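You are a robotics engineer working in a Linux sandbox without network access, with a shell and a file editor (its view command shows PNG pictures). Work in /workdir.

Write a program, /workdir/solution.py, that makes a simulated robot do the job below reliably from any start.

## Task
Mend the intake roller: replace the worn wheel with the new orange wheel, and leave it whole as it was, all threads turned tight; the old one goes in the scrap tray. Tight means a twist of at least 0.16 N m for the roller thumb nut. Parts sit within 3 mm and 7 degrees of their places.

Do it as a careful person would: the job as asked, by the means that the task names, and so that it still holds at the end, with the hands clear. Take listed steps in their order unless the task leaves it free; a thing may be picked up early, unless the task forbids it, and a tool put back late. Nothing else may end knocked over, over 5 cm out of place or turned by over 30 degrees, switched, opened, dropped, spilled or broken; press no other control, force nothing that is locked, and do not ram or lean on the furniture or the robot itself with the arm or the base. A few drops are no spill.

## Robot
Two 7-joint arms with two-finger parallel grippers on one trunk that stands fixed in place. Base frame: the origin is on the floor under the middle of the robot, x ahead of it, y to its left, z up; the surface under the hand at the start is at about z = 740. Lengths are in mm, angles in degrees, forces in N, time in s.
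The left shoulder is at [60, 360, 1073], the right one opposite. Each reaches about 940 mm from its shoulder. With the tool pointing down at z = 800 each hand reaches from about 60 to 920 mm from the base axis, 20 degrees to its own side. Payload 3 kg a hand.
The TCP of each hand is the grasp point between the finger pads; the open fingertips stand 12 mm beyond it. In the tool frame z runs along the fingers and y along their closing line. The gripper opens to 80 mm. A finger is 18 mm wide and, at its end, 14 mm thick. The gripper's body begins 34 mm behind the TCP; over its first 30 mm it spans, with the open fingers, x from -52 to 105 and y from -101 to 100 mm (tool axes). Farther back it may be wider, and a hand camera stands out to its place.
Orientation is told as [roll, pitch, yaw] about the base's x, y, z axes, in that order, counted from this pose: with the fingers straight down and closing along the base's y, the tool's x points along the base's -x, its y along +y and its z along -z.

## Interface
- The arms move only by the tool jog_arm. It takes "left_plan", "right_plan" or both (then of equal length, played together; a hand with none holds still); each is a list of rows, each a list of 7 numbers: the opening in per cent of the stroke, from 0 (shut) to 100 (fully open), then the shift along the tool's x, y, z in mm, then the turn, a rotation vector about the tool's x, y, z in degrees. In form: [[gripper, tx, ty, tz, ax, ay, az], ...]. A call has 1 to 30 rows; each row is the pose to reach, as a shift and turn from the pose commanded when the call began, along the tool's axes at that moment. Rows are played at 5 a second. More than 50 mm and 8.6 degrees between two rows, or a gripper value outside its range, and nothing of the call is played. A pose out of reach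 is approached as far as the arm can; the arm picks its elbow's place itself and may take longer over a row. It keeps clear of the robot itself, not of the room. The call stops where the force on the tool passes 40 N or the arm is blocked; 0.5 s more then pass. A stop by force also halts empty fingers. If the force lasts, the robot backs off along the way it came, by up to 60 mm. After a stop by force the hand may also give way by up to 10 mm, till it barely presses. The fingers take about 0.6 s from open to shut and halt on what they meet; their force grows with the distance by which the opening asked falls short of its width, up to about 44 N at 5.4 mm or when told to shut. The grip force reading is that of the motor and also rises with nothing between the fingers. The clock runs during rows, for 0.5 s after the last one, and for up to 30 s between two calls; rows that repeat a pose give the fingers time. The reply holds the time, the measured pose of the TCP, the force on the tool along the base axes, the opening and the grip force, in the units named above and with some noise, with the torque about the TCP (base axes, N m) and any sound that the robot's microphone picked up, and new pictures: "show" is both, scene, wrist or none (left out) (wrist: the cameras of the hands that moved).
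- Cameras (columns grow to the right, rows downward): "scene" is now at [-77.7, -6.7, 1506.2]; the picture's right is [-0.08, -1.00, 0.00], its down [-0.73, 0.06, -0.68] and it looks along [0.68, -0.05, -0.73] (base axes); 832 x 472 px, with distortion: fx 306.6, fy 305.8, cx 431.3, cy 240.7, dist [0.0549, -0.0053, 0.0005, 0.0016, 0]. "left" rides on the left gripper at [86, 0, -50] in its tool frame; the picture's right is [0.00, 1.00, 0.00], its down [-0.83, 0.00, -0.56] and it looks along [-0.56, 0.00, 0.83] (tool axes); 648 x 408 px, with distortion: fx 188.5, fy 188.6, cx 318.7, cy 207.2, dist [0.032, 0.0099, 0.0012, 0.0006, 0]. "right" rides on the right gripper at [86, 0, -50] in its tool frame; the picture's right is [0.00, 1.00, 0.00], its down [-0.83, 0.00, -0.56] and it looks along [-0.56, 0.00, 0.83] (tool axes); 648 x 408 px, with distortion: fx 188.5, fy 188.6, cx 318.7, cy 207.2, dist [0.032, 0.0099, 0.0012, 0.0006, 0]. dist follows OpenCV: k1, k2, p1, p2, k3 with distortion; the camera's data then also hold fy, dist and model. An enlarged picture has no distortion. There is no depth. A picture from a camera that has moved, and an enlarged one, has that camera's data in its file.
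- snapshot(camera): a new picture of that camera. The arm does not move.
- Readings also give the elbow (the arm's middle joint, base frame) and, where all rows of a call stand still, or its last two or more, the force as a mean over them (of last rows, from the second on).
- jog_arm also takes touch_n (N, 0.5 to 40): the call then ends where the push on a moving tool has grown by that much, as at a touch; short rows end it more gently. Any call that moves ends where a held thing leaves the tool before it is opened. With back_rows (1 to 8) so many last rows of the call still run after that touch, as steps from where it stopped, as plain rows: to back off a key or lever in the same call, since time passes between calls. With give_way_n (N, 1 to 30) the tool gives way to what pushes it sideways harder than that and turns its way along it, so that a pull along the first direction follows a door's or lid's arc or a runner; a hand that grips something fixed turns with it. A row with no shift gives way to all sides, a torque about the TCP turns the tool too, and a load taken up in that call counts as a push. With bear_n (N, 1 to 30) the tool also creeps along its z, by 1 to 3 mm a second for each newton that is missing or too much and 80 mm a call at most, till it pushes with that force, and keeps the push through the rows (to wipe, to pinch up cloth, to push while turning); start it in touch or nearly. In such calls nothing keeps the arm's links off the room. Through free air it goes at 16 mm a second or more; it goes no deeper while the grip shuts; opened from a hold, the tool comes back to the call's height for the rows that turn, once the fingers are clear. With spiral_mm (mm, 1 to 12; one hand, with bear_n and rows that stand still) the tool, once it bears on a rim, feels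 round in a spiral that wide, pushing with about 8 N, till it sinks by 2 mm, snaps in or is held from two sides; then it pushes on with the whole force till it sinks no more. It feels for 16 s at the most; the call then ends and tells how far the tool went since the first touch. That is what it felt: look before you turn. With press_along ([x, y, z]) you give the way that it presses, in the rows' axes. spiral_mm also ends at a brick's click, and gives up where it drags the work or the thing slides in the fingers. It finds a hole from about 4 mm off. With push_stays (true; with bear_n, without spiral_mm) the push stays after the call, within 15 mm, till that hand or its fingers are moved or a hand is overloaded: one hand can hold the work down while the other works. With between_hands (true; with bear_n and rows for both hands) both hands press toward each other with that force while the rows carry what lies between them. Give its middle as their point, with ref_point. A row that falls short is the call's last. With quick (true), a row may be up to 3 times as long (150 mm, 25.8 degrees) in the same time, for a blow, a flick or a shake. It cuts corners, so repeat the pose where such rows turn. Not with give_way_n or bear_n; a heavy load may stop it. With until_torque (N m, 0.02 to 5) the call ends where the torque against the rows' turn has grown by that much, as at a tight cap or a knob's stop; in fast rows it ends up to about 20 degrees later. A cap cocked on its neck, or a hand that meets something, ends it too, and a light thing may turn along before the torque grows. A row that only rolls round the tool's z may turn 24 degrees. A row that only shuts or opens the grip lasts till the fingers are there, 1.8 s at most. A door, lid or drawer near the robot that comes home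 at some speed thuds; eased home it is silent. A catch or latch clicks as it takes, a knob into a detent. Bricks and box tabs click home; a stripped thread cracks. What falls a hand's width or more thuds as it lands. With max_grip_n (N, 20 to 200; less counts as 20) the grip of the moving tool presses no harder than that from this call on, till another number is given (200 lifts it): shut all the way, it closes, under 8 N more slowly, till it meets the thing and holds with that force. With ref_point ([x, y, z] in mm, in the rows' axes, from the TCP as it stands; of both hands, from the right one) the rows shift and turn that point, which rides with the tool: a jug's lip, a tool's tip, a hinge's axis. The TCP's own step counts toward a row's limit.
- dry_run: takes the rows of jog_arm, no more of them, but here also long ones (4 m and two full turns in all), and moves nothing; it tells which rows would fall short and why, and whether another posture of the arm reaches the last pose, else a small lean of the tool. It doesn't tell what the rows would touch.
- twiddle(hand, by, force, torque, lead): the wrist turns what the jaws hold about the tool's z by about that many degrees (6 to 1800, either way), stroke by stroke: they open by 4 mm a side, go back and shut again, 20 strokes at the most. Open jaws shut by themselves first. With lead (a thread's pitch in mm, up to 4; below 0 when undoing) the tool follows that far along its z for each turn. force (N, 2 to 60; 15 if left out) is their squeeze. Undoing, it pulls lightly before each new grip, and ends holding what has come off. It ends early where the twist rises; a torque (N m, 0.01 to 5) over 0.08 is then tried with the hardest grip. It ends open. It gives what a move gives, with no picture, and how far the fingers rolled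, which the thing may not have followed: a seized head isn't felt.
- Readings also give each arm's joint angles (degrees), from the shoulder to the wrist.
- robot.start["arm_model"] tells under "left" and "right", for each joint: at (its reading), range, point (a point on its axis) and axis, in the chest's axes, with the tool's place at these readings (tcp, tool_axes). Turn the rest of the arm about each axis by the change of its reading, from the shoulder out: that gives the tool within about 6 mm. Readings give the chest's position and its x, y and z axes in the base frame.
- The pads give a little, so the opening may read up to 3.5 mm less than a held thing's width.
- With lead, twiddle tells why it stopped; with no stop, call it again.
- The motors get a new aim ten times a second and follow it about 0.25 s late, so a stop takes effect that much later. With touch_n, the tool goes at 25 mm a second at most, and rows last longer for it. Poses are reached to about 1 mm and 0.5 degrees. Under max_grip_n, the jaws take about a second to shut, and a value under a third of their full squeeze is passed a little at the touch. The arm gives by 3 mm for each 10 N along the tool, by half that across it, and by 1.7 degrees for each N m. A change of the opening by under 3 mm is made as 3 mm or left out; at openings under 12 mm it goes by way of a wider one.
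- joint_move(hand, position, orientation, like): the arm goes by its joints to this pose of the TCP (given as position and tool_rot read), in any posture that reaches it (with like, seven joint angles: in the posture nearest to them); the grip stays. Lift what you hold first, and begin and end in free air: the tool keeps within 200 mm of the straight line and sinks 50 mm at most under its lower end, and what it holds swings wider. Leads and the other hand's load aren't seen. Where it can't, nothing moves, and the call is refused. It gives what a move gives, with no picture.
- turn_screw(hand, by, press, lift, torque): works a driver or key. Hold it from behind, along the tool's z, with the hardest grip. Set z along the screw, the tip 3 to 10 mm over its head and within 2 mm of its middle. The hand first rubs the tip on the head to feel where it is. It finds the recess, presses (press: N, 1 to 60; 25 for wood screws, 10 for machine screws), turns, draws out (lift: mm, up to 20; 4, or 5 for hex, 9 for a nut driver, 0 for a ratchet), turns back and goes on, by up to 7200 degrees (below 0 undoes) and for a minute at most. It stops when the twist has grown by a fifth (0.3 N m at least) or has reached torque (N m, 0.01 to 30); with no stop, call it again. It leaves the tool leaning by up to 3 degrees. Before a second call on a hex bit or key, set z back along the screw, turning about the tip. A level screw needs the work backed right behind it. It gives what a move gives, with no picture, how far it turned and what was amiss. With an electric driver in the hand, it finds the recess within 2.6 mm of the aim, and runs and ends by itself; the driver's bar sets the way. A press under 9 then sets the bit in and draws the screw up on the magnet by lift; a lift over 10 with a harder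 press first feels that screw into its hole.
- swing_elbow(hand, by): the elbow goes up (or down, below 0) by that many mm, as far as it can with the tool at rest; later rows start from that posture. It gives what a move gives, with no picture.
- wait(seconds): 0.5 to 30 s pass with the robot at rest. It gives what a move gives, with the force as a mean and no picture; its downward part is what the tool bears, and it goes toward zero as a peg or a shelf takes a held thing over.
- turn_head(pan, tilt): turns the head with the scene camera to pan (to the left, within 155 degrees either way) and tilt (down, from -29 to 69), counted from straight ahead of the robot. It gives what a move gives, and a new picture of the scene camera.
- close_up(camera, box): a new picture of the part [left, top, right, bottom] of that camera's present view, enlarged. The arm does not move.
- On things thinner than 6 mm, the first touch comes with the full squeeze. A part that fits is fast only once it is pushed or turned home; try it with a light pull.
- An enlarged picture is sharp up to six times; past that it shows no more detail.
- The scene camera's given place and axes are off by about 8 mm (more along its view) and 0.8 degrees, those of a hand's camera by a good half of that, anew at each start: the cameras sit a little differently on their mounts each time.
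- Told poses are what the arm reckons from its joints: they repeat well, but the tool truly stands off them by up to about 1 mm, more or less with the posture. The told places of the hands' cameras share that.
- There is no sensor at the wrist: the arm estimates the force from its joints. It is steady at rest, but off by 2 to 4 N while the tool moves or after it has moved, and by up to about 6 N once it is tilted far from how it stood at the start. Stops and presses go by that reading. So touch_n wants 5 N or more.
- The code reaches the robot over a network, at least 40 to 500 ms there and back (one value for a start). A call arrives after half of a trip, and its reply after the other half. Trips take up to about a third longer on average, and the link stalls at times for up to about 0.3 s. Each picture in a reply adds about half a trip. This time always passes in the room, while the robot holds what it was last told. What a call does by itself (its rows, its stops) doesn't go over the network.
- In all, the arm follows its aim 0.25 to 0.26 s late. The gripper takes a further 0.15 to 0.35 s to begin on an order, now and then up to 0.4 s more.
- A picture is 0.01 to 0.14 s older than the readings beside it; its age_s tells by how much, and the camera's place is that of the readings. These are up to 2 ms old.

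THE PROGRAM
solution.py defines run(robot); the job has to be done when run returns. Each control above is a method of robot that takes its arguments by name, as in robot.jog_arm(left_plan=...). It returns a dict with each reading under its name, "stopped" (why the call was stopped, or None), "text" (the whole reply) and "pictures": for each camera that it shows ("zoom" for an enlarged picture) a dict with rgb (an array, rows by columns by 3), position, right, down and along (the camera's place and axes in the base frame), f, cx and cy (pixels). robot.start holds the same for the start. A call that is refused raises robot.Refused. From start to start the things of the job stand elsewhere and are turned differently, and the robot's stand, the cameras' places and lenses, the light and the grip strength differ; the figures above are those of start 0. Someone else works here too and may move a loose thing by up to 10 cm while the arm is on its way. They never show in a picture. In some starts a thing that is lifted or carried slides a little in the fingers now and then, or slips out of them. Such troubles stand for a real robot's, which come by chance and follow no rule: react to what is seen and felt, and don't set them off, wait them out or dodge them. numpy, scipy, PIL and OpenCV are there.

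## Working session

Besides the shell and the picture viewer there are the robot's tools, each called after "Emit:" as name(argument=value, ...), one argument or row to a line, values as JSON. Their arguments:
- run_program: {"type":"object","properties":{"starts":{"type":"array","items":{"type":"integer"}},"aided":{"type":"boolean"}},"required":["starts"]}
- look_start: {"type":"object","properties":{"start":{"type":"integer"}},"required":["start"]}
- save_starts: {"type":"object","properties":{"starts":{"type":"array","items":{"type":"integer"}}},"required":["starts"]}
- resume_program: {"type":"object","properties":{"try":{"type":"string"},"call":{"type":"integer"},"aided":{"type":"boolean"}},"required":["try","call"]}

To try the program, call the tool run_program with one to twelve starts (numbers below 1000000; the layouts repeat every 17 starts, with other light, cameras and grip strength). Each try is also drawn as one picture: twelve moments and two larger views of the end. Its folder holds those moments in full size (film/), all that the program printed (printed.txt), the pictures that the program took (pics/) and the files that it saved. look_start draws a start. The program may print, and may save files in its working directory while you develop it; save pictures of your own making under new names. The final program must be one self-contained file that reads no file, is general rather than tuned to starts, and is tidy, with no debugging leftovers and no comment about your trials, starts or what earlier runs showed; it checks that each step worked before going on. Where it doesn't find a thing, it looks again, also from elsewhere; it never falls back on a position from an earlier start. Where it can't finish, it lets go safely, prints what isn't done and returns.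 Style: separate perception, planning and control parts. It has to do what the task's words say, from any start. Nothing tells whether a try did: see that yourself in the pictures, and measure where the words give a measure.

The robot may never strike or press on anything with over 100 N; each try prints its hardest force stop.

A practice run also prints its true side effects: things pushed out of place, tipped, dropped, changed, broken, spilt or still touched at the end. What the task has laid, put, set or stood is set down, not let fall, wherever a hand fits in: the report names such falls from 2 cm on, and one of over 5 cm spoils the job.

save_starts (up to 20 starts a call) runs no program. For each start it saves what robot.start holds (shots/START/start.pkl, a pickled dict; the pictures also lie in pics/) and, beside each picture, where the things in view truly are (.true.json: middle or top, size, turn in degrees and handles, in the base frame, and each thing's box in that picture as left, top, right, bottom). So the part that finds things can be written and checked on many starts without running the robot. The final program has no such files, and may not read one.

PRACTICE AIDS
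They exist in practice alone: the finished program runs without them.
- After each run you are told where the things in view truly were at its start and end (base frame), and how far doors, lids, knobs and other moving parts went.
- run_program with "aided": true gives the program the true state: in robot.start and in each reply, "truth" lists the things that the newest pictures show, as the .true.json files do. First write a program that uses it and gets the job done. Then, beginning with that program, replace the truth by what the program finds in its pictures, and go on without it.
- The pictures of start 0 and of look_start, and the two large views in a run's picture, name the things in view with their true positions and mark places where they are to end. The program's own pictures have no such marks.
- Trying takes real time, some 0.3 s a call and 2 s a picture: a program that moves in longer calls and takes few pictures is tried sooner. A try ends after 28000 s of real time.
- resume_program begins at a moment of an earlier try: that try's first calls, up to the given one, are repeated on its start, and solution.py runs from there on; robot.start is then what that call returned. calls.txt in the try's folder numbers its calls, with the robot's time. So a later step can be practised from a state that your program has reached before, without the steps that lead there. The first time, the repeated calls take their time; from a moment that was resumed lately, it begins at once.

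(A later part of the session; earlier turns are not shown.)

```bash
cd /workdir && cat src/p4_plan.py
```

```text
# ---------------------------------------------------------------- planning: the record of the bench

CRUISE = 255.0      # height of the TCP over the bench at which a held part clears the shaft
CLUTTER_TOP = 48.0  # bounds for what is not part of the job: small things, and leaflets that lean back
LEAFLET_TOP, LEAFLET_SLOPE = 275.0, 2.2


@dataclass(eq=False)
class Thing:
    kind: Kind
    seat: float = 0.0       # the height of its underside over the bench when it is home on the shaft
    level: float = 0.0      # the same height as it is now, while it is on the shaft
    yaw: float = 0.0        # how it was turned there
    frame: Frame = None     # its last known place off the shaft
    look: Look = None       # which way up it rests
    fell: bool = False      # then `look` is in doubt till it is examined

    def __post_init__(self):
        self.level, self.look = self.seat, self.kind.upright

    @property
    def lies(self):
        return self.look is self.kind.lying

    def bore_frame(self):
        """The frame of the part itself, with z along its bore even if it lies."""
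        if not self.lies:
            return self.frame
        return Frame(self.frame.place(np.array([-self.kind.height, 0.0, self.look.height]) / 2), self.frame.axes[:, [1, 2, 0]])


class Bench:
    """What stands where, as far as it has been seen. `foot` is on the bench's top under the shaft."""
    CELL, REACH = 5.0, 600.0

    def __init__(self, stack):
        self.stack, self.loose = list(stack), []
        self.centre_on(np.array([650.0, 0.0, BENCH_HEIGHT]))

    def centre_on(self, foot):
        self.foot, self.grid = foot, level_grid(foot, self.REACH, self.CELL)
        self.bare, self.once_bare, self.overlooked, self.tall, self.table = np.zeros((5, *self.grid.shape[:2]), bool)

    def add_view(self, bare):
        """Whatever hides the wood up to the end of sight may be tall, except on the robot's side of the bench."""
        self.bare |= bare
        self.once_bare |= bare
        labels, _ = ndimage.label(ndimage.binary_opening(self.bare))
        wood = labels == np.bincount(labels[labels > 0], minlength=1).argmax()
        offset = self.grid - self.foot
        distance = np.linalg.norm(offset, axis=-1)
        sector = (np.degrees(np.arctan2(offset[..., 1], offset[..., 0])) % 360 // 3).astype(int)
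        sight = np.array(ndimage.maximum(distance * wood, sector, np.arange(120)))
        self.table = self.grid[..., 0] > np.percentile(self.grid[wood][:, 0], 0.5)
        self.tall = ndimage.binary_opening(self.table & (distance > np.maximum(sight[sector], 120.0)), iterations=4)

    def refresh(self, bare, visible):
        self.bare[visible] = bare[visible]
        self.once_bare |= self.bare

    def block(self, place):
        self.bare &= level_distance(self.grid, place) > 20.0

    def overlook(self, place):
        """Takes the clutter round a place to be flat. Returns whether that is new."""
        known = self.look_up(self.overlooked, place)
        self.overlooked |= level_distance(self.grid, place) < 130.0
        return not known

    def note(self, thing, frame, look):
        """Records where a thing rests on the bench."""
        self.forget(thing)
        thing.frame, thing.look = frame, look
        self.loose.append(thing)

    def forget(self, thing):
        """The thing is no longer where it was."""
        if thing in self.stack:
            self.stack.remove(thing)
        if thing in self.loose:
            self.loose.remove(thing)
            self.bare |= self.footprint(thing)

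    def mount(self, part, level):
        self.forget(part)
        part.level, part.look, part.fell = level, part.kind.upright, False
        self.stack.append(part)

    def footprint(self, thing):
        """The cells where a thing may hide the wood."""
        return self.distance_to(thing, self.grid) < 0.8 * thing.look.height + 8.0

    def distance_to(self, thing, points):
        """Level distance from the edge of a loose thing; below zero inside the tray."""
        if thing.kind is TRAY:
            beyond = np.abs((points - thing.frame.origin) @ thing.frame.axes)[..., :2] - TRAY.radius
            return np.linalg.norm(beyond.clip(0), axis=-1) + beyond.max(-1).clip(None, 0)
        return (level_distance(points, thing.frame.origin) - thing.look.radius).clip(0)

    def in_tray(self, place):
        return any(thing.kind is TRAY and self.distance_to(thing, place) < -8.0 for thing in self.loose)

    def support(self, kind, place):
        """The height of what a thing rests on at a place."""
        return self.foot[2] + TRAY_FLOOR * (kind is not TRAY and self.in_tray(place))

    def behind_roller(self, eye, points):
        """Which points the roller hides from a camera."""
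        hidden = np.zeros(points.shape[:-1], bool)
        for radius, height in ((58.0, 30.0), (28.0, 90.0), (28.0, 125.0), (28.0, 165.0), (18.0, 210.0)):
            share = (eye[2] - self.foot[2] - height) / (eye[2] - points[..., 2:])
            hidden |= level_distance(eye + share * (points - eye), self.foot) < radius
        return hidden

    def may_be(self, thing, place):
        """Whether a thing could rest at a place, going by what else is known."""
        twins = [other for other in self.loose if other is not thing and other.kind is thing.kind]
        return (self.look_up(self.table & ~ndimage.binary_erosion(self.tall, iterations=4), place)
                and all(self.distance_to(twin, place) > 8.0 for twin in twins))

    def was_bare(self, place):
        return self.look_up(ndimage.binary_dilation(ndimage.binary_opening(self.once_bare), iterations=2), place)

    def clutter(self):
        known = ndimage.binary_closing(self.bare) | (level_distance(self.grid, self.foot) < 90.0)
        for thing in self.loose:
            known |= self.footprint(thing)
        return self.table & ~known

    def distance_map(self, cells):
        if not cells.any():
            return np.full(cells.shape, np.inf)
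        return np.maximum(ndimage.distance_transform_edt(~cells) - 0.5, 0) * self.CELL

    def look_up(self, chart, points):
        index = np.rint((points - self.grid[0, 0])[..., :2] / self.CELL).astype(int).clip(0, len(chart) - 1)
        return chart[index[..., 0], index[..., 1]]

    def obstacles(self, ignore=None):
        """A function that gives the gap between balls and the surroundings, with or without the roller."""
        from_tall = self.distance_map(self.tall) - self.distance_map(~self.tall)
        from_clutter = self.distance_map(self.clutter() & ~self.overlooked)
        roller = [(55.0, 8.0), (32.0, 32.0), (25.4, 92.5), (10.5, 117.2), (7.3, HEX_TOP), (4.0, STUD_TOP)]
        roller += [(part.kind.radius, part.level + part.kind.height) for part in self.stack]

        def gaps(centres, radii, with_roller):
            height = centres[..., 2] - self.foot[2]
            leaning_back = (height - CLUTTER_TOP).clip(0) / LEAFLET_SLOPE
            prisms = [((self.look_up(from_tall, centres) + leaning_back).clip(0), LEAFLET_TOP),
                      (self.look_up(from_clutter, centres), CLUTTER_TOP)]
            prisms += [((np.abs(self.distance_to(thing, centres) + 1.5) - 1.5).clip(0), thing.look.height)
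                       for thing in self.loose if thing is not ignore]
            from_axis = np.where(with_roller[:, None], level_distance(centres, self.foot), np.inf)
            prisms += [((from_axis - radius).clip(0), top) for radius, top in roller]
            nearest = np.min([np.hypot(level, (height - top).clip(0)) for level, top in prisms], 0)
            return (nearest - radii).min(-1)
        return gaps

    def room(self, part, places):
        """How much bare bench a part would have round it at these places."""
        room = np.minimum(self.look_up(self.distance_map(self.clutter() | ~self.table), places),
                          level_distance(places, self.foot) - 55.0)
        for other in self.loose:
            if other is not part:
                room = np.minimum(room, self.distance_to(other, places))
        return room - part.kind.radius

    def parking_places(self, part):
        """Bare places for a part, with costs. The first are near the roller and leave room to get at the other things."""
        places = self.grid[::6, ::6].reshape(-1, 3)
        radius, from_roller = part.kind.radius, level_distance(places, self.foot)
        from_edge = self.look_up(self.distance_map(~self.table), places)
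        from_clutter = self.look_up(self.distance_map(self.clutter() | ~self.table), places) - radius
        cost = from_roller + 0.3 * (places[:, 0] - self.foot[0]) + 3 * (60.0 - from_clutter).clip(0) + (150.0 - from_edge).clip(0)
        for other in self.loose:
            cost += 3 * ((70.0 if other.kind is ORANGE_WHEEL else 45.0) + radius - self.distance_to(other, places)).clip(0)
        if part.frame is not None:
            cost += 100.0 * (level_distance(places, part.frame.origin) < 40.0)
        usable = np.flatnonzero((self.room(part, places) > 22.0) & (from_roller > 115.0) & (from_roller < 380.0))
        best = usable[np.argsort(cost[usable])]
        return places[best], cost[best]

    def cruising(self, pose):
        """The pose lifted to where it clears the roller."""
        return at_height(pose, np.maximum(pose[..., 2], self.foot[2] + CRUISE))

    def route(self, start, goal, linkage):
        """Up, across and down; without the rise where the two poses are close."""
        start, goal = np.broadcast_arrays(start, goal)
        close = ((level_distance(start, goal) < 30.0) & (np.abs(start - goal)[..., 3:].max(-1) < 16.0))[..., None]
        over_start = np.where(close, start, self.cruising(start))
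        over_goal = np.where(close, at_height(goal, np.maximum(start, goal)[..., 2]), self.cruising(goal))
        return [over_start, *linkage.detour(over_start, over_goal), over_goal, goal]


# ---------------------------------------------------------------- planning: grips and ways

FINGERTIP = 12.0    # how far it stands beyond the TCP
TIP_CLEARANCE = 1.7
HOVER = 45.0        # the last look at a part is taken from this far over the grip


def grip_pose(foot, heading, tilt):
    """Holds a part that stands at `foot` with the lowest corner of the pads; the fingertips just clear the bench."""
    heading, tilt = np.asarray(heading, float), np.asarray(tilt, float)
    lean = np.radians(np.abs(tilt))
    height = FINGERTIP * np.cos(lean) + 9.0 * np.sin(lean) + TIP_CLEARANCE
    corner = np.sign(tilt) * np.interp(np.abs(tilt), [0, 15, 45], [0.0, -3.0, 1.0])
    return pose_at(foot + height[..., None] * UP - corner[..., None] * direction(heading), heading, tilt)


def hover_pose(grip):
    """Over the grip and set back, so that the camera looks down more steeply."""
    return shifted(grip, HOVER * UP - 12.0 * direction(grip[..., 3]))


def resting_pose(kind, hold, place, heading, tilt):
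    """Where the hand is when the part that it holds touches down at a place."""
    poses = pose_at(np.zeros(3), heading, tilt)
    axes = tool_axes(poses)
    middle, upright = axes @ hold.place(UP * kind.height / 2), np.abs(axes[..., 2, :] @ hold.axes[:, 2]).clip(0, 1)
    below = kind.radius * np.sqrt(1 - upright ** 2) + kind.height / 2 * upright
    return shifted(poses, place + below[..., None] * UP - middle)


def resting_tilt(hold):
    """How the hand best leans to leave the held part standing; lying, if it can't come near enough to that."""
    across, _, along = hold.axes[:, 2]
    standing, lying = wrap(np.degrees(np.arctan2(across, -along)) + np.array([0.0, 90.0]) - 12.0, 180.0) + 12.0
    return float(np.clip(standing if -52.0 < standing < 77.0 else lying, -20.0, 45.0))


def backed_off(pose, by):
    return shifted(pose, -by * tool_axes(pose)[..., 2])


def first(plans):
    return next((plan for plan in plans if plan is not None), None)


def approach_opening(kind):
    return 2 * kind.radius + 20.0


class Linkage:
    """An arm's kinematics, for many postures at once."""
    LEVER = 200.0       # mm that weigh as much as a radian
    STRAIGHT_ELBOW = 29.0
    WRIST = 207.0       # behind the TCP
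    EASY_STRETCH = 750.0
    # Balls: the share of the way from the wrist to the elbow, the offset along the wrist's axis, the radius.
    FOREARM = np.array([(0.0, 0, 62), (0.25, 0, 56), (0.5, 0, 56), (0.0, 75, 55), (0.2, 85, 40), (0.4, 85, 40)])

    def __init__(self, model, chest_position, chest_axes):
        chest = Frame(np.array(chest_position, float), np.array(chest_axes, float).T)
        self.rest, self.limits = np.array(model["at"], float), np.array(model["range"], float)
        self.limits[3, 0] = max(self.limits[3, 0], self.STRAIGHT_ELBOW)
        self.points, self.ways = chest.place(np.array(model["point"])), np.array(model["axis"]) @ chest.axes.T
        self.tool = chest.carrying(Frame(np.array(model["tcp"], float), np.array(model["tool_axes"], float).T))
        self.shoulder, self.side = self.points[0], np.sign(self.points[0, 1])

    def forward(self, joints):
        """The TCP, the tool's axes, the middles of the forearm's balls and the Jacobian."""
        turn, shift = np.tile(np.eye(3), (len(joints), 1, 1)), np.zeros((len(joints), 3))
        points, ways = [], []
        for point, way, angle in zip(self.points, self.ways, (joints - self.rest).T):
            points.append(turn @ point + shift)
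            ways.append(turn @ way)
            turn = turn @ Rotation.from_rotvec(angle[:, None] * way, degrees=True).as_matrix()
            shift = points[-1] - turn @ point
        forearm = [points[4] + share * (points[3] - points[4]) - self.side * offset * ways[5] for share, offset, _ in self.FOREARM]
        points, ways, tcp = np.stack(points, 1), np.stack(ways, 1), turn @ self.tool.origin + shift
        jacobian = np.concatenate([np.cross(ways, tcp[:, None] - points), self.LEVER * ways], -1).transpose(0, 2, 1)
        return tcp, turn @ self.tool.axes, np.stack(forearm, 1), jacobian

    def follow(self, joints, poses):
        """Steps to nearby poses with the least joint motion, as the arm does. Also tells by how much it fell short."""
        goal = tool_axes(poses)
        for _ in range(3):
            tcp, axes, forearm, jacobian = self.forward(joints)
            turn = Rotation.from_matrix(goal @ axes.transpose(0, 2, 1)).as_rotvec()
            error = np.concatenate([poses[:, :3] - tcp, self.LEVER * turn], 1)
            square = jacobian @ jacobian.transpose(0, 2, 1)
            step = np.degrees(jacobian.transpose(0, 2, 1) @ np.linalg.solve(square + 25 * np.eye(6), error[..., None]))
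            joints = joints + step[..., 0].clip(-15, 15)
        return joints, forearm, np.linalg.norm(error, axis=1)

    def detour(self, start, goal):
        """Poses that bend a way toward the shoulder where turning the hand would stretch the arm too far."""
        poses = np.linspace(start, goal, 6)
        wrists = backed_off(poses, self.WRIST)[..., :3] - self.shoulder
        stretch = np.linalg.norm(wrists, axis=-1)
        excess = (stretch - np.maximum(stretch[[0, -1]].max(0), self.EASY_STRETCH)).clip(0)
        return list(shifted(poses, -excess[..., None] * unit(at_height(wrists, 0.0)))[1:-1]) if excess.any() else []

    def margin(self, joints):
        return np.minimum(joints - self.limits[:, 0], self.limits[:, 1] - joints).min(1)

    def agility(self, joints):
        return np.linalg.svd(self.forward(joints)[3], compute_uv=False)[:, -1]


class Planner:
    """Chooses an arm's poses by rehearsing many ways of doing a thing. A plan is None where there is no way."""

    def __init__(self, arm, bench):
        self.arm, self.bench = arm, bench

    def headings(self, step, reach=330.0):
        return self.arm.pose[3] + step * np.arange(-(reach // step), reach // step + 1)

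    def windings(self, heading, period=360.0, reach=360.0):
        """The headings within reach of the present one that equal a given one, up to whole periods."""
        return self.headings(period, reach) + wrap(heading - self.arm.pose[3], period)

    def rehearse(self, stops, opening, ignore=None):
        """A cost for each way of visiting the stops in turn; infinite where the arm can't or would touch something."""
        count, linkage, floor = len(stops[0]), self.arm.linkage, self.bench.foot[2]
        gaps = self.bench.obstacles(ignore)
        fingers, *others = hand_balls(opening, linkage.side)
        balls = np.concatenate([fingers, *others])

        def clearance(poses, forearm):
            centres = np.concatenate([poses[:, None, :3] + balls[:, :3] @ tool_axes(poses).transpose(0, 2, 1), forearm], 1)
            radii = np.append(balls[:, 3], linkage.FOREARM[:forearm.shape[1], 2])
            over_bench = (centres[..., 2] - radii)[:, len(fingers):].min(1) - floor + 12.0
            leaving = (level_distance(poses, self.arm.pose) < 1.0) & (poses[:, 2] > self.arm.pose[2])
            return np.minimum(gaps(centres, radii, level_distance(poses, self.bench.foot) > 6.0) + 30.0 * leaving, over_bench)

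        joints, here = np.tile(self.arm.joints, (count, 1)), np.tile(self.arm.pose, (count, 1))
        alive, travel = np.flatnonzero(clearance(stops[0], np.zeros((count, 0, 3))) > 2.0), np.zeros(count)
        gap, margin, agility = np.full((3, count), np.inf)
        least_margin = min(5.0, linkage.margin(joints[:1])[0] - 1.0)
        for stop in stops:
            for corner in self.bench.route(here, stop, linkage):
                for poses in steps_between(here, corner, 45.0, 12.0) if np.any(here != corner) else []:
                    if not len(alive):
                        return np.full(count, np.inf)
                    moved, forearm, short = linkage.follow(joints[alive], poses[alive])
                    gap[alive] = np.minimum(gap[alive], clearance(poses[alive], forearm))
                    margin[alive] = np.minimum(margin[alive], np.where(short < 3.0, linkage.margin(moved), -np.inf))
                    travel[alive] += np.abs(moved - joints[alive]).max(1)
                    joints[alive] = moved
                    alive = alive[(gap[alive] > 2.0) & (margin[alive] > least_margin)]
                here = corner
            agility = np.minimum(agility, linkage.agility(joints))
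        cost = np.full(count, np.inf)
        cost[alive] = (8 * (20.0 - gap).clip(0) + 3 * (25.0 - margin).clip(0) + 3 * (60.0 - agility).clip(0) + 0.15 * travel)[alive]
        return cost

    def choose(self, stops, opening, ignore=None, bias=0.0):
        """The first stop of the best of the ways."""
        way = self.choose_way(stops, opening, ignore, bias)
        return way and way[0]

    def choose_way(self, stops, opening, ignore=None, bias=0.0):
        stops = np.broadcast_arrays(*stops)
        bias = np.broadcast_to(bias, stops[0].shape[:-1]).ravel()
        if not len(bias):
            return None
        stops = [stop.reshape(-1, 6) for stop in stops]
        cost = self.rehearse(stops, opening, ignore) + bias
        return [stop[cost.argmin()] for stop in stops] if np.isfinite(cost.min()) else None

    def viewpoint(self, point, heading=None, tilt=45.0, height=CRUISE):
        """A pose over a point, as near to the wished heading as the arm allows."""
        headings = self.headings(10.0)
        poses = pose_at(at_height(point, self.bench.foot[2] + height), headings, tilt)
        return self.choose([poses], self.arm.STROKE, bias=0.0 if heading is None else 4.0 * np.abs(wrap(headings - heading)))

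    def lookout(self, point, heading=None):
        """A leaning pose that looks at a point of the bench from above or, if that is out of reach, from nearer by."""
        toward = unit(at_height(self.arm.linkage.shoulder - point, 0.0))
        return first(self.viewpoint(point + back * toward, heading) for back in (0.0, 90.0, 180.0))

    def standing_by(self):
        return self.viewpoint(self.arm.linkage.shoulder + [270.0, 120.0 * self.arm.linkage.side, 0.0], None, 0.0, 460.0)

    def on_shaft(self, kind, level, heading):
        return grip_pose(self.bench.foot + level * UP, heading, kind.tilt)

    def at_shaft(self, part):
        """The grip on the top part of the stack."""
        return self.choose([self.on_shaft(part.kind, part.level, self.headings(10.0))], approach_opening(part.kind))

    def for_strokes(self, level, turn):
        """A grip on the nut from which the wrist has room for a stroke; positive turns undo it."""
        grips = self.on_shaft(NUT, level, self.headings(6.0, 360.0))
        return self.choose([grips, shifted(grips, turn=turn)], approach_opening(NUT))

    def sixths(self, part):
        """Turns that keep a bore in line with the shaft, and a cost for those that leave a wheel's windows elsewhere."""
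        sixths = np.arange(-3, 4)
        return 60.0 * sixths, 100.0 * (sixths % 2) * (part.look.period == 120)

    def fitting(self, part):
        """A grip on the bench from which the arm can bring the part's bore in line with the shaft."""
        if part.kind is NUT:
            return self.taking(part, (0.0,))
        headings, (turns, bias) = self.headings(10.0, 250.0)[:, None], self.sixths(part)
        seated = self.on_shaft(part.kind, part.seat, headings + wrap(part.yaw - part.frame.yaw, 120.0) + turns)
        return self.choose([grip_pose(part.frame.origin, headings, part.kind.tilt), seated], approach_opening(part.kind), part, bias)

    def seating(self, part, hold):
        """The grip at which the held part would be home on the shaft."""
        turns, bias = self.sixths(part)
        turn = wrap(part.yaw - Frame.of_tool(self.arm.pose).carrying(hold).yaw, 120.0)
        return self.choose([self.on_shaft(part.kind, part.seat, self.arm.pose[3] + turn + turns)], approach_opening(part.kind), bias=bias)

    def taking(self, part, tilts):
        """Any grip on a part on the bench, with one of the earlier tilts if it can be. A lying part is taken along its bore."""
        headings = self.windings(part.frame.yaw, 180.0) if part.lies else self.headings(10.0, 270.0)
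        foot = part.frame.origin + part.lies * max(0.0, part.look.height / 2 - 15.0) * UP
        grips = grip_pose(foot, headings[:, None], np.array(tilts))
        return self.choose([grips], approach_opening(part.kind), part, (60.0 if part.lies else 10.0) * np.arange(len(tilts)))

    def parking(self, part, hold):
        """Where to set down the held part."""
        (places, cost), tilt = self.bench.parking_places(part), resting_tilt(hold)
        headings = self.headings(20.0, 100.0) if tilt > 10 else self.headings(45.0, 270.0)
        poses = resting_pose(part.kind, hold, places[:, None], headings, tilt)
        return first(self.choose([poses[some]], approach_opening(part.kind), bias=0.5 * cost[some, None])
                     for some in (slice(60), slice(60, None)))

    def scrapping(self, hold, tray):
        """Where a held wheel meets the tray's floor. A more upright hand clears the rim; the wheel then slants a little."""
        offsets = level_grid(np.zeros(3), 14.0, 14.0).reshape(-1, 3)
        places, tilts = tray.frame.place(offsets + TRAY_FLOOR * UP), np.array([28.0, 18.0, 9.0, 0.0])
        poses = resting_pose(WORN_WHEEL, hold, places[:, None, None], self.headings(10.0, 200.0)[:, None], tilts)
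        bias = 3.0 * (28.0 - tilts) + 3.0 * np.linalg.norm(offsets, axis=1)[:, None, None]
        return self.choose([poses], 2 * WORN_WHEEL.radius + 8.0, bias=bias)

    def pressing(self, part, count=24):
        """The best poses in which the corner of an open finger lies on top of a part."""
        slants = pose_at(np.zeros(3), self.headings(10.0)[:, None, None], np.arange(10.0, 56.0, 11.0)[:, None],
                         np.array([-30.0, -17.0, -4.0, 4.0, 17.0, 30.0])).reshape(-1, 6)
        corners = [-9.0, 0.0, FINGERTIP] + np.sign(slants[:, 5:]) * [0.0, self.arm.STROKE / 2 + 14.0, 0.0]
        spots = part.frame.place(part.look.height * UP + max(part.kind.radius - 9.0, 0.0) * direction(np.arange(6) * 60.0))
        presses = shifted(slants[:, None], spots - corners[:, None] @ tool_axes(slants).transpose(0, 2, 1)).reshape(-1, 6)
        cost = self.rehearse([presses], self.arm.STROKE, part)
        return presses[np.argsort(cost)[:min(count, np.isfinite(cost).sum())]]

    def dragging(self, part):
        """Poses through which a finger slides a part to where it can be taken, or at least nearer."""
        start, shares = part.frame.origin, np.linspace(0.0, 1.0, 5)
        slides = level_grid(np.zeros(3), 100.0, 20.0).reshape(-1, 3)
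        room = self.bench.room(part, start + shares[:, None, None] * slides)
        slides = slides[(room.min(0) >= min(4.0, room[0, 0] - 1.0)) & (np.linalg.norm(slides, axis=1) > 30.0)]
        presses = self.pressing(part)
        if not len(presses) or not len(slides):
            return None
        grips = grip_pose(start + slides[:, None, None], self.headings(15.0)[:, None], np.array([15.0, 30.0, 45.0]))
        ease = self.rehearse([grips.reshape(-1, 6)], approach_opening(part.kind), part).reshape(len(slides), -1).min(1)
        bias = ease.clip(0, 500.0) + 0.5 * level_distance(start + slides, self.arm.linkage.shoulder)
        return self.choose_way([shifted(presses[:, None], share * slides) for share in shares], self.arm.STROKE, part, bias)

    def offering(self, bank):
        """A level hand in front of the robot whose fingers point at the other arm."""
        places = np.array([(x, 0.0, self.bench.foot[2] + 400.0) for x in (350.0, 420.0, 490.0)])
        return self.choose([pose_at(places[:, None], self.windings(-90.0 * self.arm.linkage.side), 90.0, bank)], self.arm.STROKE)

    def receiving(self, kind, offer):
        """The grip, from the far side and across the other hand's, on a part that is offered in an upright grip."""
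        place = backed_off(offer, kind.height - 2 * (FINGERTIP + TIP_CLEARANCE))[:3]
        grips = pose_at(place, self.windings(offer[3] + 180.0), 90.0, offer[5])
        return self.choose([grips], approach_opening(kind))
```

```bash
cd /workdir && sed -n 1,330p src/p6_job.py
```

```text
# ---------------------------------------------------------------- control: looking

class Observer:
    """Carries a hand's camera about and keeps the record of the bench true."""

    def __init__(self, robot, arm, planner):
        self.arm, self.planner, self.bench = arm, planner, arm.bench
        self.camera = HandCamera(robot, arm)

    def measure_roller(self, foot):
        """Views the nut from several sides. That gives the roller's axis, the camera's true seat and a map of the bench."""
        arm, camera, bench, seat = self.arm, self.camera, self.bench, STACK[-1][1]
        outward, side = np.degrees(np.arctan2(*(foot - arm.linkage.shoulder)[1::-1])), arm.linkage.side
        tour = ((180.0, 0.0, 300.0), (outward + 100 * side, 0.0, 275.0), (outward + 70 * side, 45.0, CRUISE),
                (outward + 35 * side, 45.0, 330.0), (outward - 20 * side, 45.0, CRUISE), (outward, 0.0, 275.0))
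        sightings, wide_views = [], []
        bench.centre_on(foot)
        for heading, tilt, height in tour:
            pose = self.planner.viewpoint(foot, heading, tilt, height)
            if pose is None:
                continue
            arm.travel(pose, settle=True)
            wide_views.append(camera.wide())
            camera.wood = np.median([wood_colour(view) for view in wide_views], 0)
            if not sightings:
                places = spot_roller(camera.corrected(wide_views[-1])[0], BENCH_HEIGHT)
                foot = next((place for place in places if level_distance(place, foot) < 70.0), foot)
            told = camera.close_up(foot + (seat + NUT.height) * UP, 30.0 if sightings else 42.0)
            view, tool = camera.corrected(told)
            fit = OutlineFitter(view, NUT).fit(NUT.upright, Frame.upright(foot + seat * UP), 10.0 if len(sightings) > 1 else 24.0,
                                               ANY_HEIGHT, np.arange(-16.0, 17.0, 8.0))
            if fit.share > 0.55:
                sightings.append((told, tool.axes, told.position + (fit.frame.origin - view.position) @ view.axes @ told.axes.T))
                camera.mount, nut, misfits = solve_mount(sightings)
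                if misfits.max() > 1.5:
                    sightings.pop(misfits.argmax())
                    camera.mount, nut, _ = solve_mount(sightings)
                foot = nut - seat * UP
        if len(sightings) < 4:
            return False
        bench.centre_on(foot)
        for told in wide_views:
            view, tool = camera.corrected(told)
            bench.add_view(bare_wood(view, bench.grid) & ~hidden_by_hand(view, tool, arm.width, bench.grid))
        return True

    def in_sight(self, view, tool, points):
        hidden = hidden_by_hand(view, tool, self.arm.width, points) | self.bench.behind_roller(view.position, points)
        return view.shows(points) & ~hidden

    def look_round(self):
        """A wide view, which also brings the map of the bench up to date."""
        view, tool = self.camera.corrected(self.camera.wide())
        grid = self.bench.grid
        steep = level_distance(grid, view.position) < 1.2 * (view.position[2] - grid[..., 2])
        self.bench.refresh(bare_wood(view, grid), steep & self.in_sight(view, tool, grid))
        return view, tool

    def close_up(self, look, frame, reach):
        return self.camera.corrected(self.camera.close_up(frame.place(0.75 * look.height * UP), 1.5 * look.radius + reach + 3.0))

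    def inspect(self, kind, guess, reach, freedom=LEVEL, depths=(0.0,)):
        """The fit of an upright thing near a guess, and the close-up in which it was made."""
        view, _ = self.close_up(kind.upright, guess, reach)
        return OutlineFitter(view, kind).fit(kind.upright, guess, reach, freedom, depths), view

    # ------------------------------------------------------------ loose things

    def identify(self, thing, place, reach=10.0):
        """Whether a close-up shows a thing near a place. Where it is and which way up then go on record."""
        guess = Frame.upright(at_height(place, self.bench.support(thing.kind, place)))
        view, _ = self.close_up(thing.look, guess, reach)
        fitter = OutlineFitter(view, thing.kind)
        fit = fitter.fit(thing.look, guess, reach)
        if thing.fell or fit.share < 0.8:
            fits = [fit] + [fitter.fit(look, guess, reach) for look in thing.kind.looks if look is not thing.look]
            fit = max(fits, key=lambda other: other.share + 0.2 * (other.look is thing.look and not thing.fell))
        # Other things have the silhouette of a lying part, but not on what was bare bench.
        if fit.share < (0.6 if fit.look is not thing.kind.lying else 0.68 if self.bench.was_bare(place) else 0.88):
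            return False
        self.bench.note(thing, slid_to_height(view, fit, self.bench.support(thing.kind, fit.frame.origin)), fit.look)
        return True

    def examine(self, thing):
        """Looks closely and aslant at a part that fell, which tells its two faces apart."""
        for height in (130.0, CRUISE):
            pose = self.planner.viewpoint(thing.frame.origin, None, 0.0, height)
            if pose is not None:
                self.arm.travel(pose, Arm.STROKE)
                if self.identify(thing, thing.frame.origin):
                    break
        thing.fell = False

    def likely_places(self, thing, last):
        """Where a wide view shows something like the thing, nearest to its last place first."""
        view, tool = self.look_round()
        grid = level_grid(at_height(view.position, self.bench.foot[2] + 0.6 * thing.kind.height), 450.0, 2.5)
        places = [place for place in spot_kind(view, thing.kind, grid, self.in_sight(view, tool, grid))[:12]
                  if self.bench.may_be(thing, place)][:6]
        if thing in self.bench.loose and view.shows(last):
            places = [last] + [place for place in places if level_distance(place, last) > 6.0]
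        return sorted(places, key=lambda place: level_distance(place, last) + 300.0 * (thing.fell and not self.bench.was_bare(place)))

    def find(self, thing, pose=None):
        """Searches for a loose thing: from a pose if one is given, from over its last place, then from all round."""
        foot = self.bench.foot
        last = foot if thing.frame is None else thing.frame.origin
        ring = ((-170, 0), (0, 170), (0, -170), (-120, -340), (100, -340), (-120, 340), (100, 340))
        wishes = [(last, None)] * (thing.frame is not None) + [(foot, -60.0), (foot, 60.0)] + [(foot + (x, y, 0), None) for x, y in ring]
        suspects = [last]
        while pose is not None or wishes:
            pose = self.planner.lookout(*wishes.pop(0)) if pose is None else pose
            if pose is None:
                continue
            self.arm.travel(pose, Arm.STROKE)
            pose, places = None, self.likely_places(thing, last)[:4]
            if any(self.identify(thing, place) for place in places):
                return self.examine(thing) if thing.fell else None
            for place in places:
                if self.bench.was_bare(place) and len(suspects) < 6 and level_distance(np.array(suspects), place).min() > 40.0:
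                    suspects.append(place)
                    wishes.insert(0, (place, None))
        self.bench.forget(thing)
        raise Trouble(f"the {thing.kind.name} was not found")

    # ------------------------------------------------------------ the shaft

    def views_of_shaft(self, tilt):
        """Moves from one place over the shaft to the next, beginning where the hand is if that will do."""
        foot, pose = self.bench.foot, self.arm.pose
        if level_distance(pose, foot) < 10.0 and abs(pose[4] - tilt) < 5.0 and pose[2] > foot[2] + CRUISE - 5.0:
            yield
        for heading, lean in ((None, 0.0), (pose[3] + 90.0, tilt), (pose[3] - 90.0, 0.0)):
            goal = self.planner.viewpoint(foot, heading, lean, 275.0)
            if goal is not None:
                self.arm.travel(goal, Arm.STROKE)
                yield

    def shaft_yaw(self):
        for _ in self.views_of_shaft(45.0):
            fit, _ = self.inspect(SHAFT_END, Frame.upright(self.bench.foot + HEX_TOP * UP), 1.6)
            if fit.share > 0.6:
                return fit.frame.yaw
        raise Trouble("the shaft's end was not seen")

    def level_on_shaft(self, part):
        """How high a part sits on the shaft, or None if it is not seen there."""
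        foot = self.bench.foot
        for _ in self.views_of_shaft(part.kind.tilt):
            if part.kind is NUT:
                fit, view = self.inspect(NUT, Frame.upright(foot + (part.seat + 6.0) * UP), 7.0, ANY_HEIGHT, (-7.0, 0.0, 7.0))
                place = slid_to_axis(view, fit, foot)
                if fit.share > 0.55 and level_distance(place, foot) < 3.0:
                    return float(place[2] - foot[2])
                continue
            for level in (part.seat, HEX_TOP):
                if self.inspect(part.kind, Frame.upright(foot + level * UP), 2.4)[0].share > 0.5:
                    return level
        return None

    def see_in_hand(self, part, hold):
        """A held part's frame in tool axes as a close-up shows it, or None."""
        guess = Frame.of_tool(self.arm.measured()).carrying(hold)
        view, tool = self.close_up(part.look, guess, 7.0)
        fit = OutlineFitter(view, part.kind).fit(part.look, guess, 7.0, LOOSE)
        return fit.frame.seen_from(tool) if fit.share >= 0.5 else None


# ---------------------------------------------------------------- control: taking and leaving

GRIP = 35.0             # N
NUT_GRIP = 40.0         # enough to hold a twist well over what is asked


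class Handler:
    """Takes and leaves parts with one arm. `hold` is the frame of the `held` part in tool axes."""

    def __init__(self, robot, name, bench):
        self.bench, self.arm = bench, Arm(robot, name, bench)
        self.planner = Planner(self.arm, bench)
        self.observer = Observer(robot, self.arm, self.planner)
        self.held = self.hold = None

    def held_frame(self):
        return Frame.of_tool(self.arm.measured()).carrying(self.hold)

    def stand_by(self):
        self.arm.travel(self.planner.standing_by(), Arm.STROKE)

    def grip(self, part):
        if not self.arm.grip(2 * part.kind.radius, NUT_GRIP if part.kind is NUT else GRIP):
            raise Trouble(f"the fingers missed the {part.kind.name}")

    def take(self, part, grip, frame):
        """Feels its way to a grip from nearby and closes on the part."""
        arm, start = self.arm, self.arm.pose
        if arm.feel_to(grip, 8.0):
            if np.linalg.norm(arm.pose[:3] - grip[:3]) > 6.0:
                raise Trouble(f"the hand met something at the {part.kind.name}")
            arm.move(shifted(arm.pose, 1.5 * unit(start[:3] - grip[:3])))
        self.grip(part)
        self.held, self.hold = part, frame.seen_from(Frame.of_tool(arm.pose))

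    def let_go(self, clearance=16.0):
        """Returns the place of the bench under the part."""
        part, frame = self.held, self.held_frame()
        self.held = None
        self.arm.open(2 * part.kind.radius + clearance)
        return Frame.upright(at_height(frame.place(part.kind.height / 2 * UP), self.bench.foot[2]), frame.yaw)

    def check_hold(self):
        """Measures how the held part lies in the hand. Returns False if it has slid far."""
        seen = None if self.held.lies else self.observer.see_in_hand(self.held, self.hold)
        if seen is None:
            return True
        shift, lean, self.hold = sifted_hold(self.hold, seen, self.held.kind.height, self.observer.camera.seat.origin)
        return shift < 3.5 and lean < 5.0

    def pick_up(self, part, grip):
        """Takes a part from the bench, after a last look from close by."""
        planned, look, opening = part.frame, part.look, approach_opening(part.kind)
        self.arm.travel(hover_pose(grip), opening)
        seen = self.observer.identify(part, planned.origin) and part.look is look
        grip = shifted(grip, part.frame.origin - planned.origin)
        turned = part.lies and abs(wrap(part.frame.yaw - planned.yaw, 180.0)) > 12.0
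        blocked = level_distance(part.frame.origin, planned.origin) > 3.0 and self.planner.choose([grip], opening, part) is None
        if not seen or turned or blocked:
            raise Trouble(f"the {part.kind.name} has moved")
        self.arm.move(shifted(grip, 32.0 * UP))
        self.take(part, grip, part.bore_frame())
        self.bench.forget(part)
        self.arm.rise()

    def lower(self, pose, slack):
        """Brings the held part down by touch. It must come within `slack` of the height foreseen."""
        self.arm.travel(None if pose is None else shifted(pose, 32.0 * UP))
        if self.arm.feel_to(shifted(pose, -8.0 * UP)) and self.arm.pose[2] > pose[2] + 5.0:
            self.arm.move(shifted(self.arm.pose, 3.0 * UP))
            self.arm.feel_to(shifted(pose, -8.0 * UP), 8.0)
        if self.arm.pose[2] > pose[2] + slack:
            self.bench.block(pose[:3])
            raise Trouble(f"something is in the way of the {self.held.kind.name}")

    def set_down(self):
        """Leaves the held part on a free place of the bench, standing if it can."""
        part = self.held
        self.lower(self.planner.parking(part, self.hold), 20.0)
        part.fell = part.lies or 10.0 < self.held_frame().lean
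        self.bench.note(part, self.let_go(), part.look)
        self.arm.move(hover_pose(self.arm.pose), step=20.0)
        if not self.observer.identify(part, part.frame.origin):
            self.observer.find(part)
        if part.fell:
            self.observer.examine(part)

    def grip_to_shift(self, part):
        """A lying part is best taken with the hand leaning back, since leaning forward then stands it up."""
        return self.planner.taking(part, (-25.0, -16.0, 0.0, 20.0, 40.0) if part.lies else (45.0, 35.0, 25.0, 15.0, 0.0, -15.0))

    def shift(self, part, grip):
        """Moves a part to a better place."""
        self.pick_up(part, grip)
        self.set_down()

    def drag(self, part, way):
        """Slides a part out of a place where the fingers can't close on it."""
        arm = self.arm
        arm.travel(shifted(way[0], 30.0 * UP), Arm.STROKE, settle=True)
        if arm.feel_to(shifted(way[0], -8.0 * UP)):
            arm.move(at_height(way[-1], arm.pose[2]), step=6.0)
            self.bench.note(part, Frame(part.frame.origin + way[-1][:3] - way[0][:3], part.frame.axes), part.look)
        arm.rise()

    def get_clear(self):
        """After a step went wrong: leaves the hand empty and over the bench."""
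        arm, part = self.arm, self.held
        arm.pose = arm.measured()
        if part is not None and arm.holds and part not in self.bench.stack:
            arm.rise()
            self.check_hold()
            self.set_down()
        elif part is not None:
            self.bench.forget(part)
            part.frame, part.fell = self.let_go(20.0), True
        elif arm.opening < arm.width - 2.0:
            arm.open(arm.width + 20.0)
        if arm.pose[4] > 60.0:
            arm.move(backed_off(arm.pose, 70.0))
        arm.rise()


# ---------------------------------------------------------------- the job

STROKE_TURN = 288.0
NUT_TWIST = 0.3         # N m
NUT_LEAD_IN = 11.0      # the nut meets the stud this far over its seat
TRIES = 7


class Mender:
    """The job's steps. Each starts from what is on record, so it can be tried again after `recover`."""

    def __init__(self, robot):
        self.robot = robot
        self.parts = [Thing(kind, seat) for kind, seat in STACK]
        self.new_wheel, self.tray = Thing(ORANGE_WHEEL, self.parts[0].seat), Thing(TRAY)
        self.bench = Bench(self.parts)
        self.main, self.helper = (Handler(robot, name, self.bench) for name in ("left", "right"))
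        self.laid_in_tray = False

    def steps(self):
        worn, *middle, bearing, nut = self.parts
        return [("find the roller", self.survey, None),
                ("find the orange wheel", self.look_for, self.new_wheel),
                ("find the scrap tray", self.look_for, self.tray),
                ("take off the thumb nut", self.take_off, nut),
                ("take off the bearing", self.take_off, bearing),
                ("see how the shaft is turned", self.measure_shaft, None),
                *((f"take off the {part.kind.name}", self.take_off, part) for part in reversed(middle)),
                ("put the worn wheel in the scrap tray", self.scrap, worn),
                *((f"put on the {part.kind.name}", self.put_on, part) for part in (self.new_wheel, *middle, bearing)),
                ("screw the thumb nut on tight", self.screw_on, nut),
                ("see that the worn wheel is still in the tray", self.scrap, worn)]

    def attempt(self, step, *things):
        for count in range(TRIES):
            try:
                if count:
```

```bash
cd /workdir && sed -n 330,646p src/p6_job.py
```

```text
                if count:
                    self.recover(unwind=count % 3 == 0)
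                return step(*things)
            except (Trouble, self.robot.Refused) as trouble:
                reason = trouble
        raise Trouble(reason)

    def recover(self, unwind=False):
        if self.helper.held is not None:
            self.main.get_clear()
            self.main.stand_by()
        self.helper.get_clear()
        self.helper.stand_by()
        self.main.get_clear()
        if unwind:
            with suppress(Trouble):
                self.main.stand_by()
            self.main.arm.unwind()

    def leave_safely(self):
        """Empties the hands, if need be straight down where they are, and lifts them clear."""
        try:
            self.attempt(self.recover)
        except Trouble:
            for handler in (self.main, self.helper):
                arm = handler.arm
                with suppress(Trouble, self.robot.Refused):
                    while arm.holds and arm.pose[2] > self.bench.foot[2] and not arm.feel_to(shifted(arm.pose, -100.0 * UP)):
                        continue
                with suppress(Trouble, self.robot.Refused):
                    arm.open(arm.width + 20.0)
                    arm.rise()

    # ------------------------------------------------------------ finding

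    def roller_candidates(self):
        """Places where the head's camera shows something like the roller; from other angles too, once the arms are aside."""
        picture = self.robot.start["pictures"]["scene"]
        for pan in (0.0, 25.0, -25.0, None):
            view = View.of(picture)
            yield from spot_roller(replace(view, wood=wood_colour(view)), BENCH_HEIGHT)[:2]
            if pan is not None:
                self.main.stand_by()
                self.helper.stand_by()
                picture = self.robot.turn_head(pan=pan, tilt=45.0)["pictures"]["scene"]

    def survey(self):
        for foot in self.roller_candidates():
            if foot[1] * self.main.arm.linkage.side < 0:
                self.main, self.helper = self.helper, self.main
            self.helper.stand_by()
            if self.main.observer.measure_roller(foot):
                return
        raise Trouble("the roller was not found")

    def look_for(self, thing):
        pose = self.main.arm.pose
        self.main.observer.find(thing, self.bench.cruising(pose) if pose[4] > 20.0 else None)

    def measure_shaft(self):
        spacer = self.parts[-3]
        grip = self.main.planner.at_shaft(spacer)
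        self.main.arm.travel(None if grip is None else self.bench.cruising(grip), Arm.STROKE)
        yaw = self.main.observer.shaft_yaw()
        for part in (self.new_wheel, *self.parts):
            part.yaw = yaw

    def locate(self, part):
        """Finds a part that got away, on the shaft or on the bench."""
        if part in self.bench.stack or part in self.bench.loose:
            return
        level = self.main.observer.level_on_shaft(part)
        if level is not None:
            return self.bench.mount(part, level)
        try:
            self.main.observer.find(part)
        except Trouble:
            if part.kind is NUT:
                raise
            self.feel_for(part)

    def feel_for(self, part):
        """Makes sure by touch of a part that should be on its seat but was not seen."""
        self.bench.mount(part, part.seat)
        self.take_on_shaft(part)
        self.main.let_go()
        self.main.arm.rise()

    # ------------------------------------------------------------ loose parts

    def fetch(self, part):
        """Takes a part from the bench in the grip that it needs at the shaft."""
        main = self.main
        ready = (part.kind.upright, part.kind.flipped if part.kind is WORN_WHEEL else None)
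        for _ in range(TRIES):
            grip = main.planner.fitting(part) if part.look in ready else None
            main.observer.find(part, None if grip is None else self.bench.cruising(hover_pose(grip)))
            grip = main.planner.fitting(part) if part.look in ready else None
            if grip is not None:
                return main.pick_up(part, grip)
            self.improve(part, turn_over=part.look not in ready and not part.lies)
        raise Trouble(f"the {part.kind.name} can't be brought into a good grip")

    def improve(self, part, turn_over):
        """Does one thing toward having a part upright at a place where it is easy to take."""
        main, helper = self.main, self.helper
        grip = main.planner.taking(part, (0.0,)) if turn_over else None
        if grip is not None:
            return self.turn_over(part, grip)
        ways = ((main, main.grip_to_shift, main.shift), (helper, helper.grip_to_shift, helper.shift),
                (main, main.planner.dragging, main.drag), (helper, helper.planner.dragging, helper.drag))
        for handler, plan, act in ways:
            way = plan(part)
            if way is not None and handler is main:
                return act(part, way)
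            if way is not None:
                main.stand_by()
                act(part, way)
                return helper.stand_by()
        if not self.bench.overlook(part.frame.origin):
            raise Trouble(f"the {part.kind.name} is out of reach")

    def turn_over(self, part, grip):
        """One hand picks the part up, the other takes it by its underside and sets it down."""
        giver, taker = self.main, self.helper
        giver.pick_up(part, grip)
        for bank in (45.0, -45.0):
            offer = giver.planner.offering(bank)
            grip = None if offer is None else taker.planner.receiving(part.kind, offer)
            if grip is not None:
                break
        else:
            raise Trouble("the hands can't meet")
        giver.arm.travel(offer, settle=True)
        taker.arm.travel(backed_off(grip, 80.0), approach_opening(part.kind))
        taker.arm.move(backed_off(grip, 30.0), settle=True)
        taker.take(part, grip, Frame.of_tool(grip).carrying(giver.hold))
        giver.let_go()
        part.look = part.kind.upright
        giver.arm.move(backed_off(offer, 80.0), step=20.0)
        giver.stand_by()
        taker.set_down()
        taker.stand_by()

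    # ------------------------------------------------------------ stripping the shaft

    def take_on_shaft(self, part):
        main, bench = self.main, self.bench
        grip = main.planner.for_strokes(part.level, STROKE_TURN) if part.kind is NUT else main.planner.at_shaft(part)
        main.arm.travel(None if grip is None else bench.cruising(grip), Arm.STROKE, settle=True)
        main.observer.look_round()
        main.arm.open(approach_opening(part.kind))
        main.arm.move(shifted(grip, 14.0 * UP), step=25.0)
        try:
            main.take(part, grip, Frame.upright(bench.foot + part.level * UP, part.yaw))
        except Trouble:
            bench.forget(part)
            raise

    def lift_off_shaft(self, part):
        main = self.main
        self.take_on_shaft(part)
        if part.kind is NUT:
            self.unscrew(part)
        main.arm.rise()
        self.bench.forget(part)
        main.check_hold()
        if part.look.period == 120:
            part.yaw += 60.0 * (abs(wrap(main.held_frame().yaw - part.yaw, WINDOW_PITCH)) > WINDOW_PITCH / 4)

    def take_off(self, part):
        self.locate(part)
        if part in self.bench.stack:
            self.lift_off_shaft(part)
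            self.main.set_down()

    def scrap(self, wheel):
        main, bench = self.main, self.bench
        self.locate(wheel)
        main.observer.find(self.tray)
        if wheel in bench.stack:
            self.lift_off_shaft(wheel)
            self.new_wheel.yaw = wheel.yaw
        else:
            self.look_for(wheel)
            if bench.in_tray(wheel.frame.origin) and (self.laid_in_tray or main.grip_to_shift(wheel) is None):
                return
            self.fetch(wheel)
            main.check_hold()
        self.laid_in_tray = False
        main.lower(main.planner.scrapping(main.hold, self.tray), 12.0)
        bench.note(wheel, main.let_go(8.0), wheel.look)
        self.laid_in_tray = True
        main.arm.rise()
        for thing in (self.tray, wheel):
            main.observer.find(thing, bench.cruising(main.arm.pose))
        if not bench.in_tray(wheel.frame.origin):
            raise Trouble("the worn wheel is not in the tray")

    # ------------------------------------------------------------ rebuilding

    def bring_to_stud(self, part):
        """Holds a part just over the stud, in line with the shaft. Returns the pose that would have it home."""
        main, bench = self.main, self.bench
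        self.take_off(part)
        self.fetch(part)
        grip = main.planner.for_strokes(part.seat, -STROKE_TURN) if part.kind is NUT else main.planner.seating(part, main.hold)
        main.arm.travel(None if grip is None else bench.cruising(grip), settle=True)
        if not main.check_hold():
            raise Trouble(f"the {part.kind.name} has slid in the fingers")
        if part.look.period:
            grip = shifted(grip, turn=wrap(part.yaw - Frame.of_tool(grip).carrying(main.hold).yaw, 60.0))
        home = shifted(grip, bench.foot + part.seat * UP - Frame.of_tool(grip).carrying(main.hold).origin)
        main.arm.move(shifted(home, (STUD_TOP + 5.0 - part.seat) * UP), step=15.0, settle=True)
        return home

    def put_on(self, part):
        main, arm = self.main, self.main.arm
        home = self.bring_to_stud(part)
        for twist in (0.0, 3.0, -3.0, 6.0, -6.0, None):
            arm.feel_to(at_height(arm.pose, home[2] - 5.0))
            if arm.measured()[2] < home[2] + 3.0:
                break
            if twist is None:
                raise Trouble(f"the {part.kind.name} does not go onto the shaft")
            arm.move(shifted(at_height(home, arm.pose[2] + 2.0), turn=twist), settle=True)
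            arm.search_down(2.0)
        self.bench.mount(part, part.seat)
        main.let_go()
        arm.rise()
        level = main.observer.level_on_shaft(part)
        if level is None:
            self.feel_for(part)
        elif level != part.seat:
            part.level = level
            raise Trouble(f"the {part.kind.name} is not home")

    # ------------------------------------------------------------ the thumb nut

    def nut_is_caught(self):
        """Tries the held nut with a light pull."""
        arm = self.main.arm
        rest, before = arm.pose, arm.measured()[2]
        arm.play([shifted(rest, 3.0 * UP)] * 2)
        caught = arm.measured()[2] - before < 1.8
        if caught:
            arm.play([rest])
        return caught

    def regrip_nut(self, nut, start):
        arm = self.main.arm
        arm.open(2 * NUT.radius + 10.0)
        arm.roll(start[3] - arm.pose[3])
        arm.move(at_height(start, arm.pose[2]), settle=True)
        self.main.grip(nut)

    def unscrew(self, nut):
        arm = self.main.arm
        start = self.main.planner.on_shaft(NUT, nut.level, arm.pose[3])
        for _ in range(16):
            if arm.roll(STROKE_TURN, PITCH * STROKE_TURN / 360):
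                raise Trouble("the thumb nut jams")
            if not self.nut_is_caught():
                return
            self.regrip_nut(nut, start)
        raise Trouble("the thumb nut does not come off")

    def start_thread(self, nut, home):
        arm = self.main.arm
        arm.feel_to(shifted(home, 5.0 * UP))
        if arm.measured()[2] > home[2] + NUT_LEAD_IN + 2.0:
            arm.search_down(2.0)
        self.bench.mount(nut, nut.seat + NUT_LEAD_IN)
        for _ in range(3):
            arm.roll(-STROKE_TURN, bear_n=5)
            if self.nut_is_caught():
                return
            arm.roll(STROKE_TURN)
        self.bench.forget(nut)
        raise Trouble("the thumb nut does not take the thread")

    def tighten(self, nut, start):
        """Runs the nut down in quick strokes; a slow turn from a fresh grip then proves the twist."""
        arm = self.main.arm
        for _ in range(16):
            self.regrip_nut(nut, start)
            if arm.roll(-STROKE_TURN, -PITCH * STROKE_TURN / 360, until_torque=NUT_TWIST):
                self.regrip_nut(nut, start)
                if arm.roll(-60.0, step=3.0, until_torque=NUT_TWIST):
                    return
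        raise Trouble("the thumb nut does not come tight")

    def screw_on(self, nut):
        main = self.main
        home = self.bring_to_stud(nut)
        self.start_thread(nut, home)
        self.tighten(nut, main.planner.on_shaft(NUT, nut.seat, home[3]))
        main.let_go()
        main.arm.rise()
        level = main.observer.level_on_shaft(nut)
        if level is None or abs(level - nut.seat) > 3.0:
            self.bench.forget(nut)
            raise Trouble("the thumb nut is not home")
        nut.level = nut.seat


def run(robot):
    mender = Mender(robot)
    steps = mender.steps()
    for done, (_, step, thing) in enumerate(steps):
        try:
            mender.attempt(step, *[thing] * (thing is not None))
        except Trouble as trouble:
            mender.leave_safely()
            print(f"Stopped: {trouble}. Not done: {'; '.join(name for name, _, _ in steps[done:])}.")
            return
    print("The roller is mended and the worn wheel is in the scrap tray.")
```

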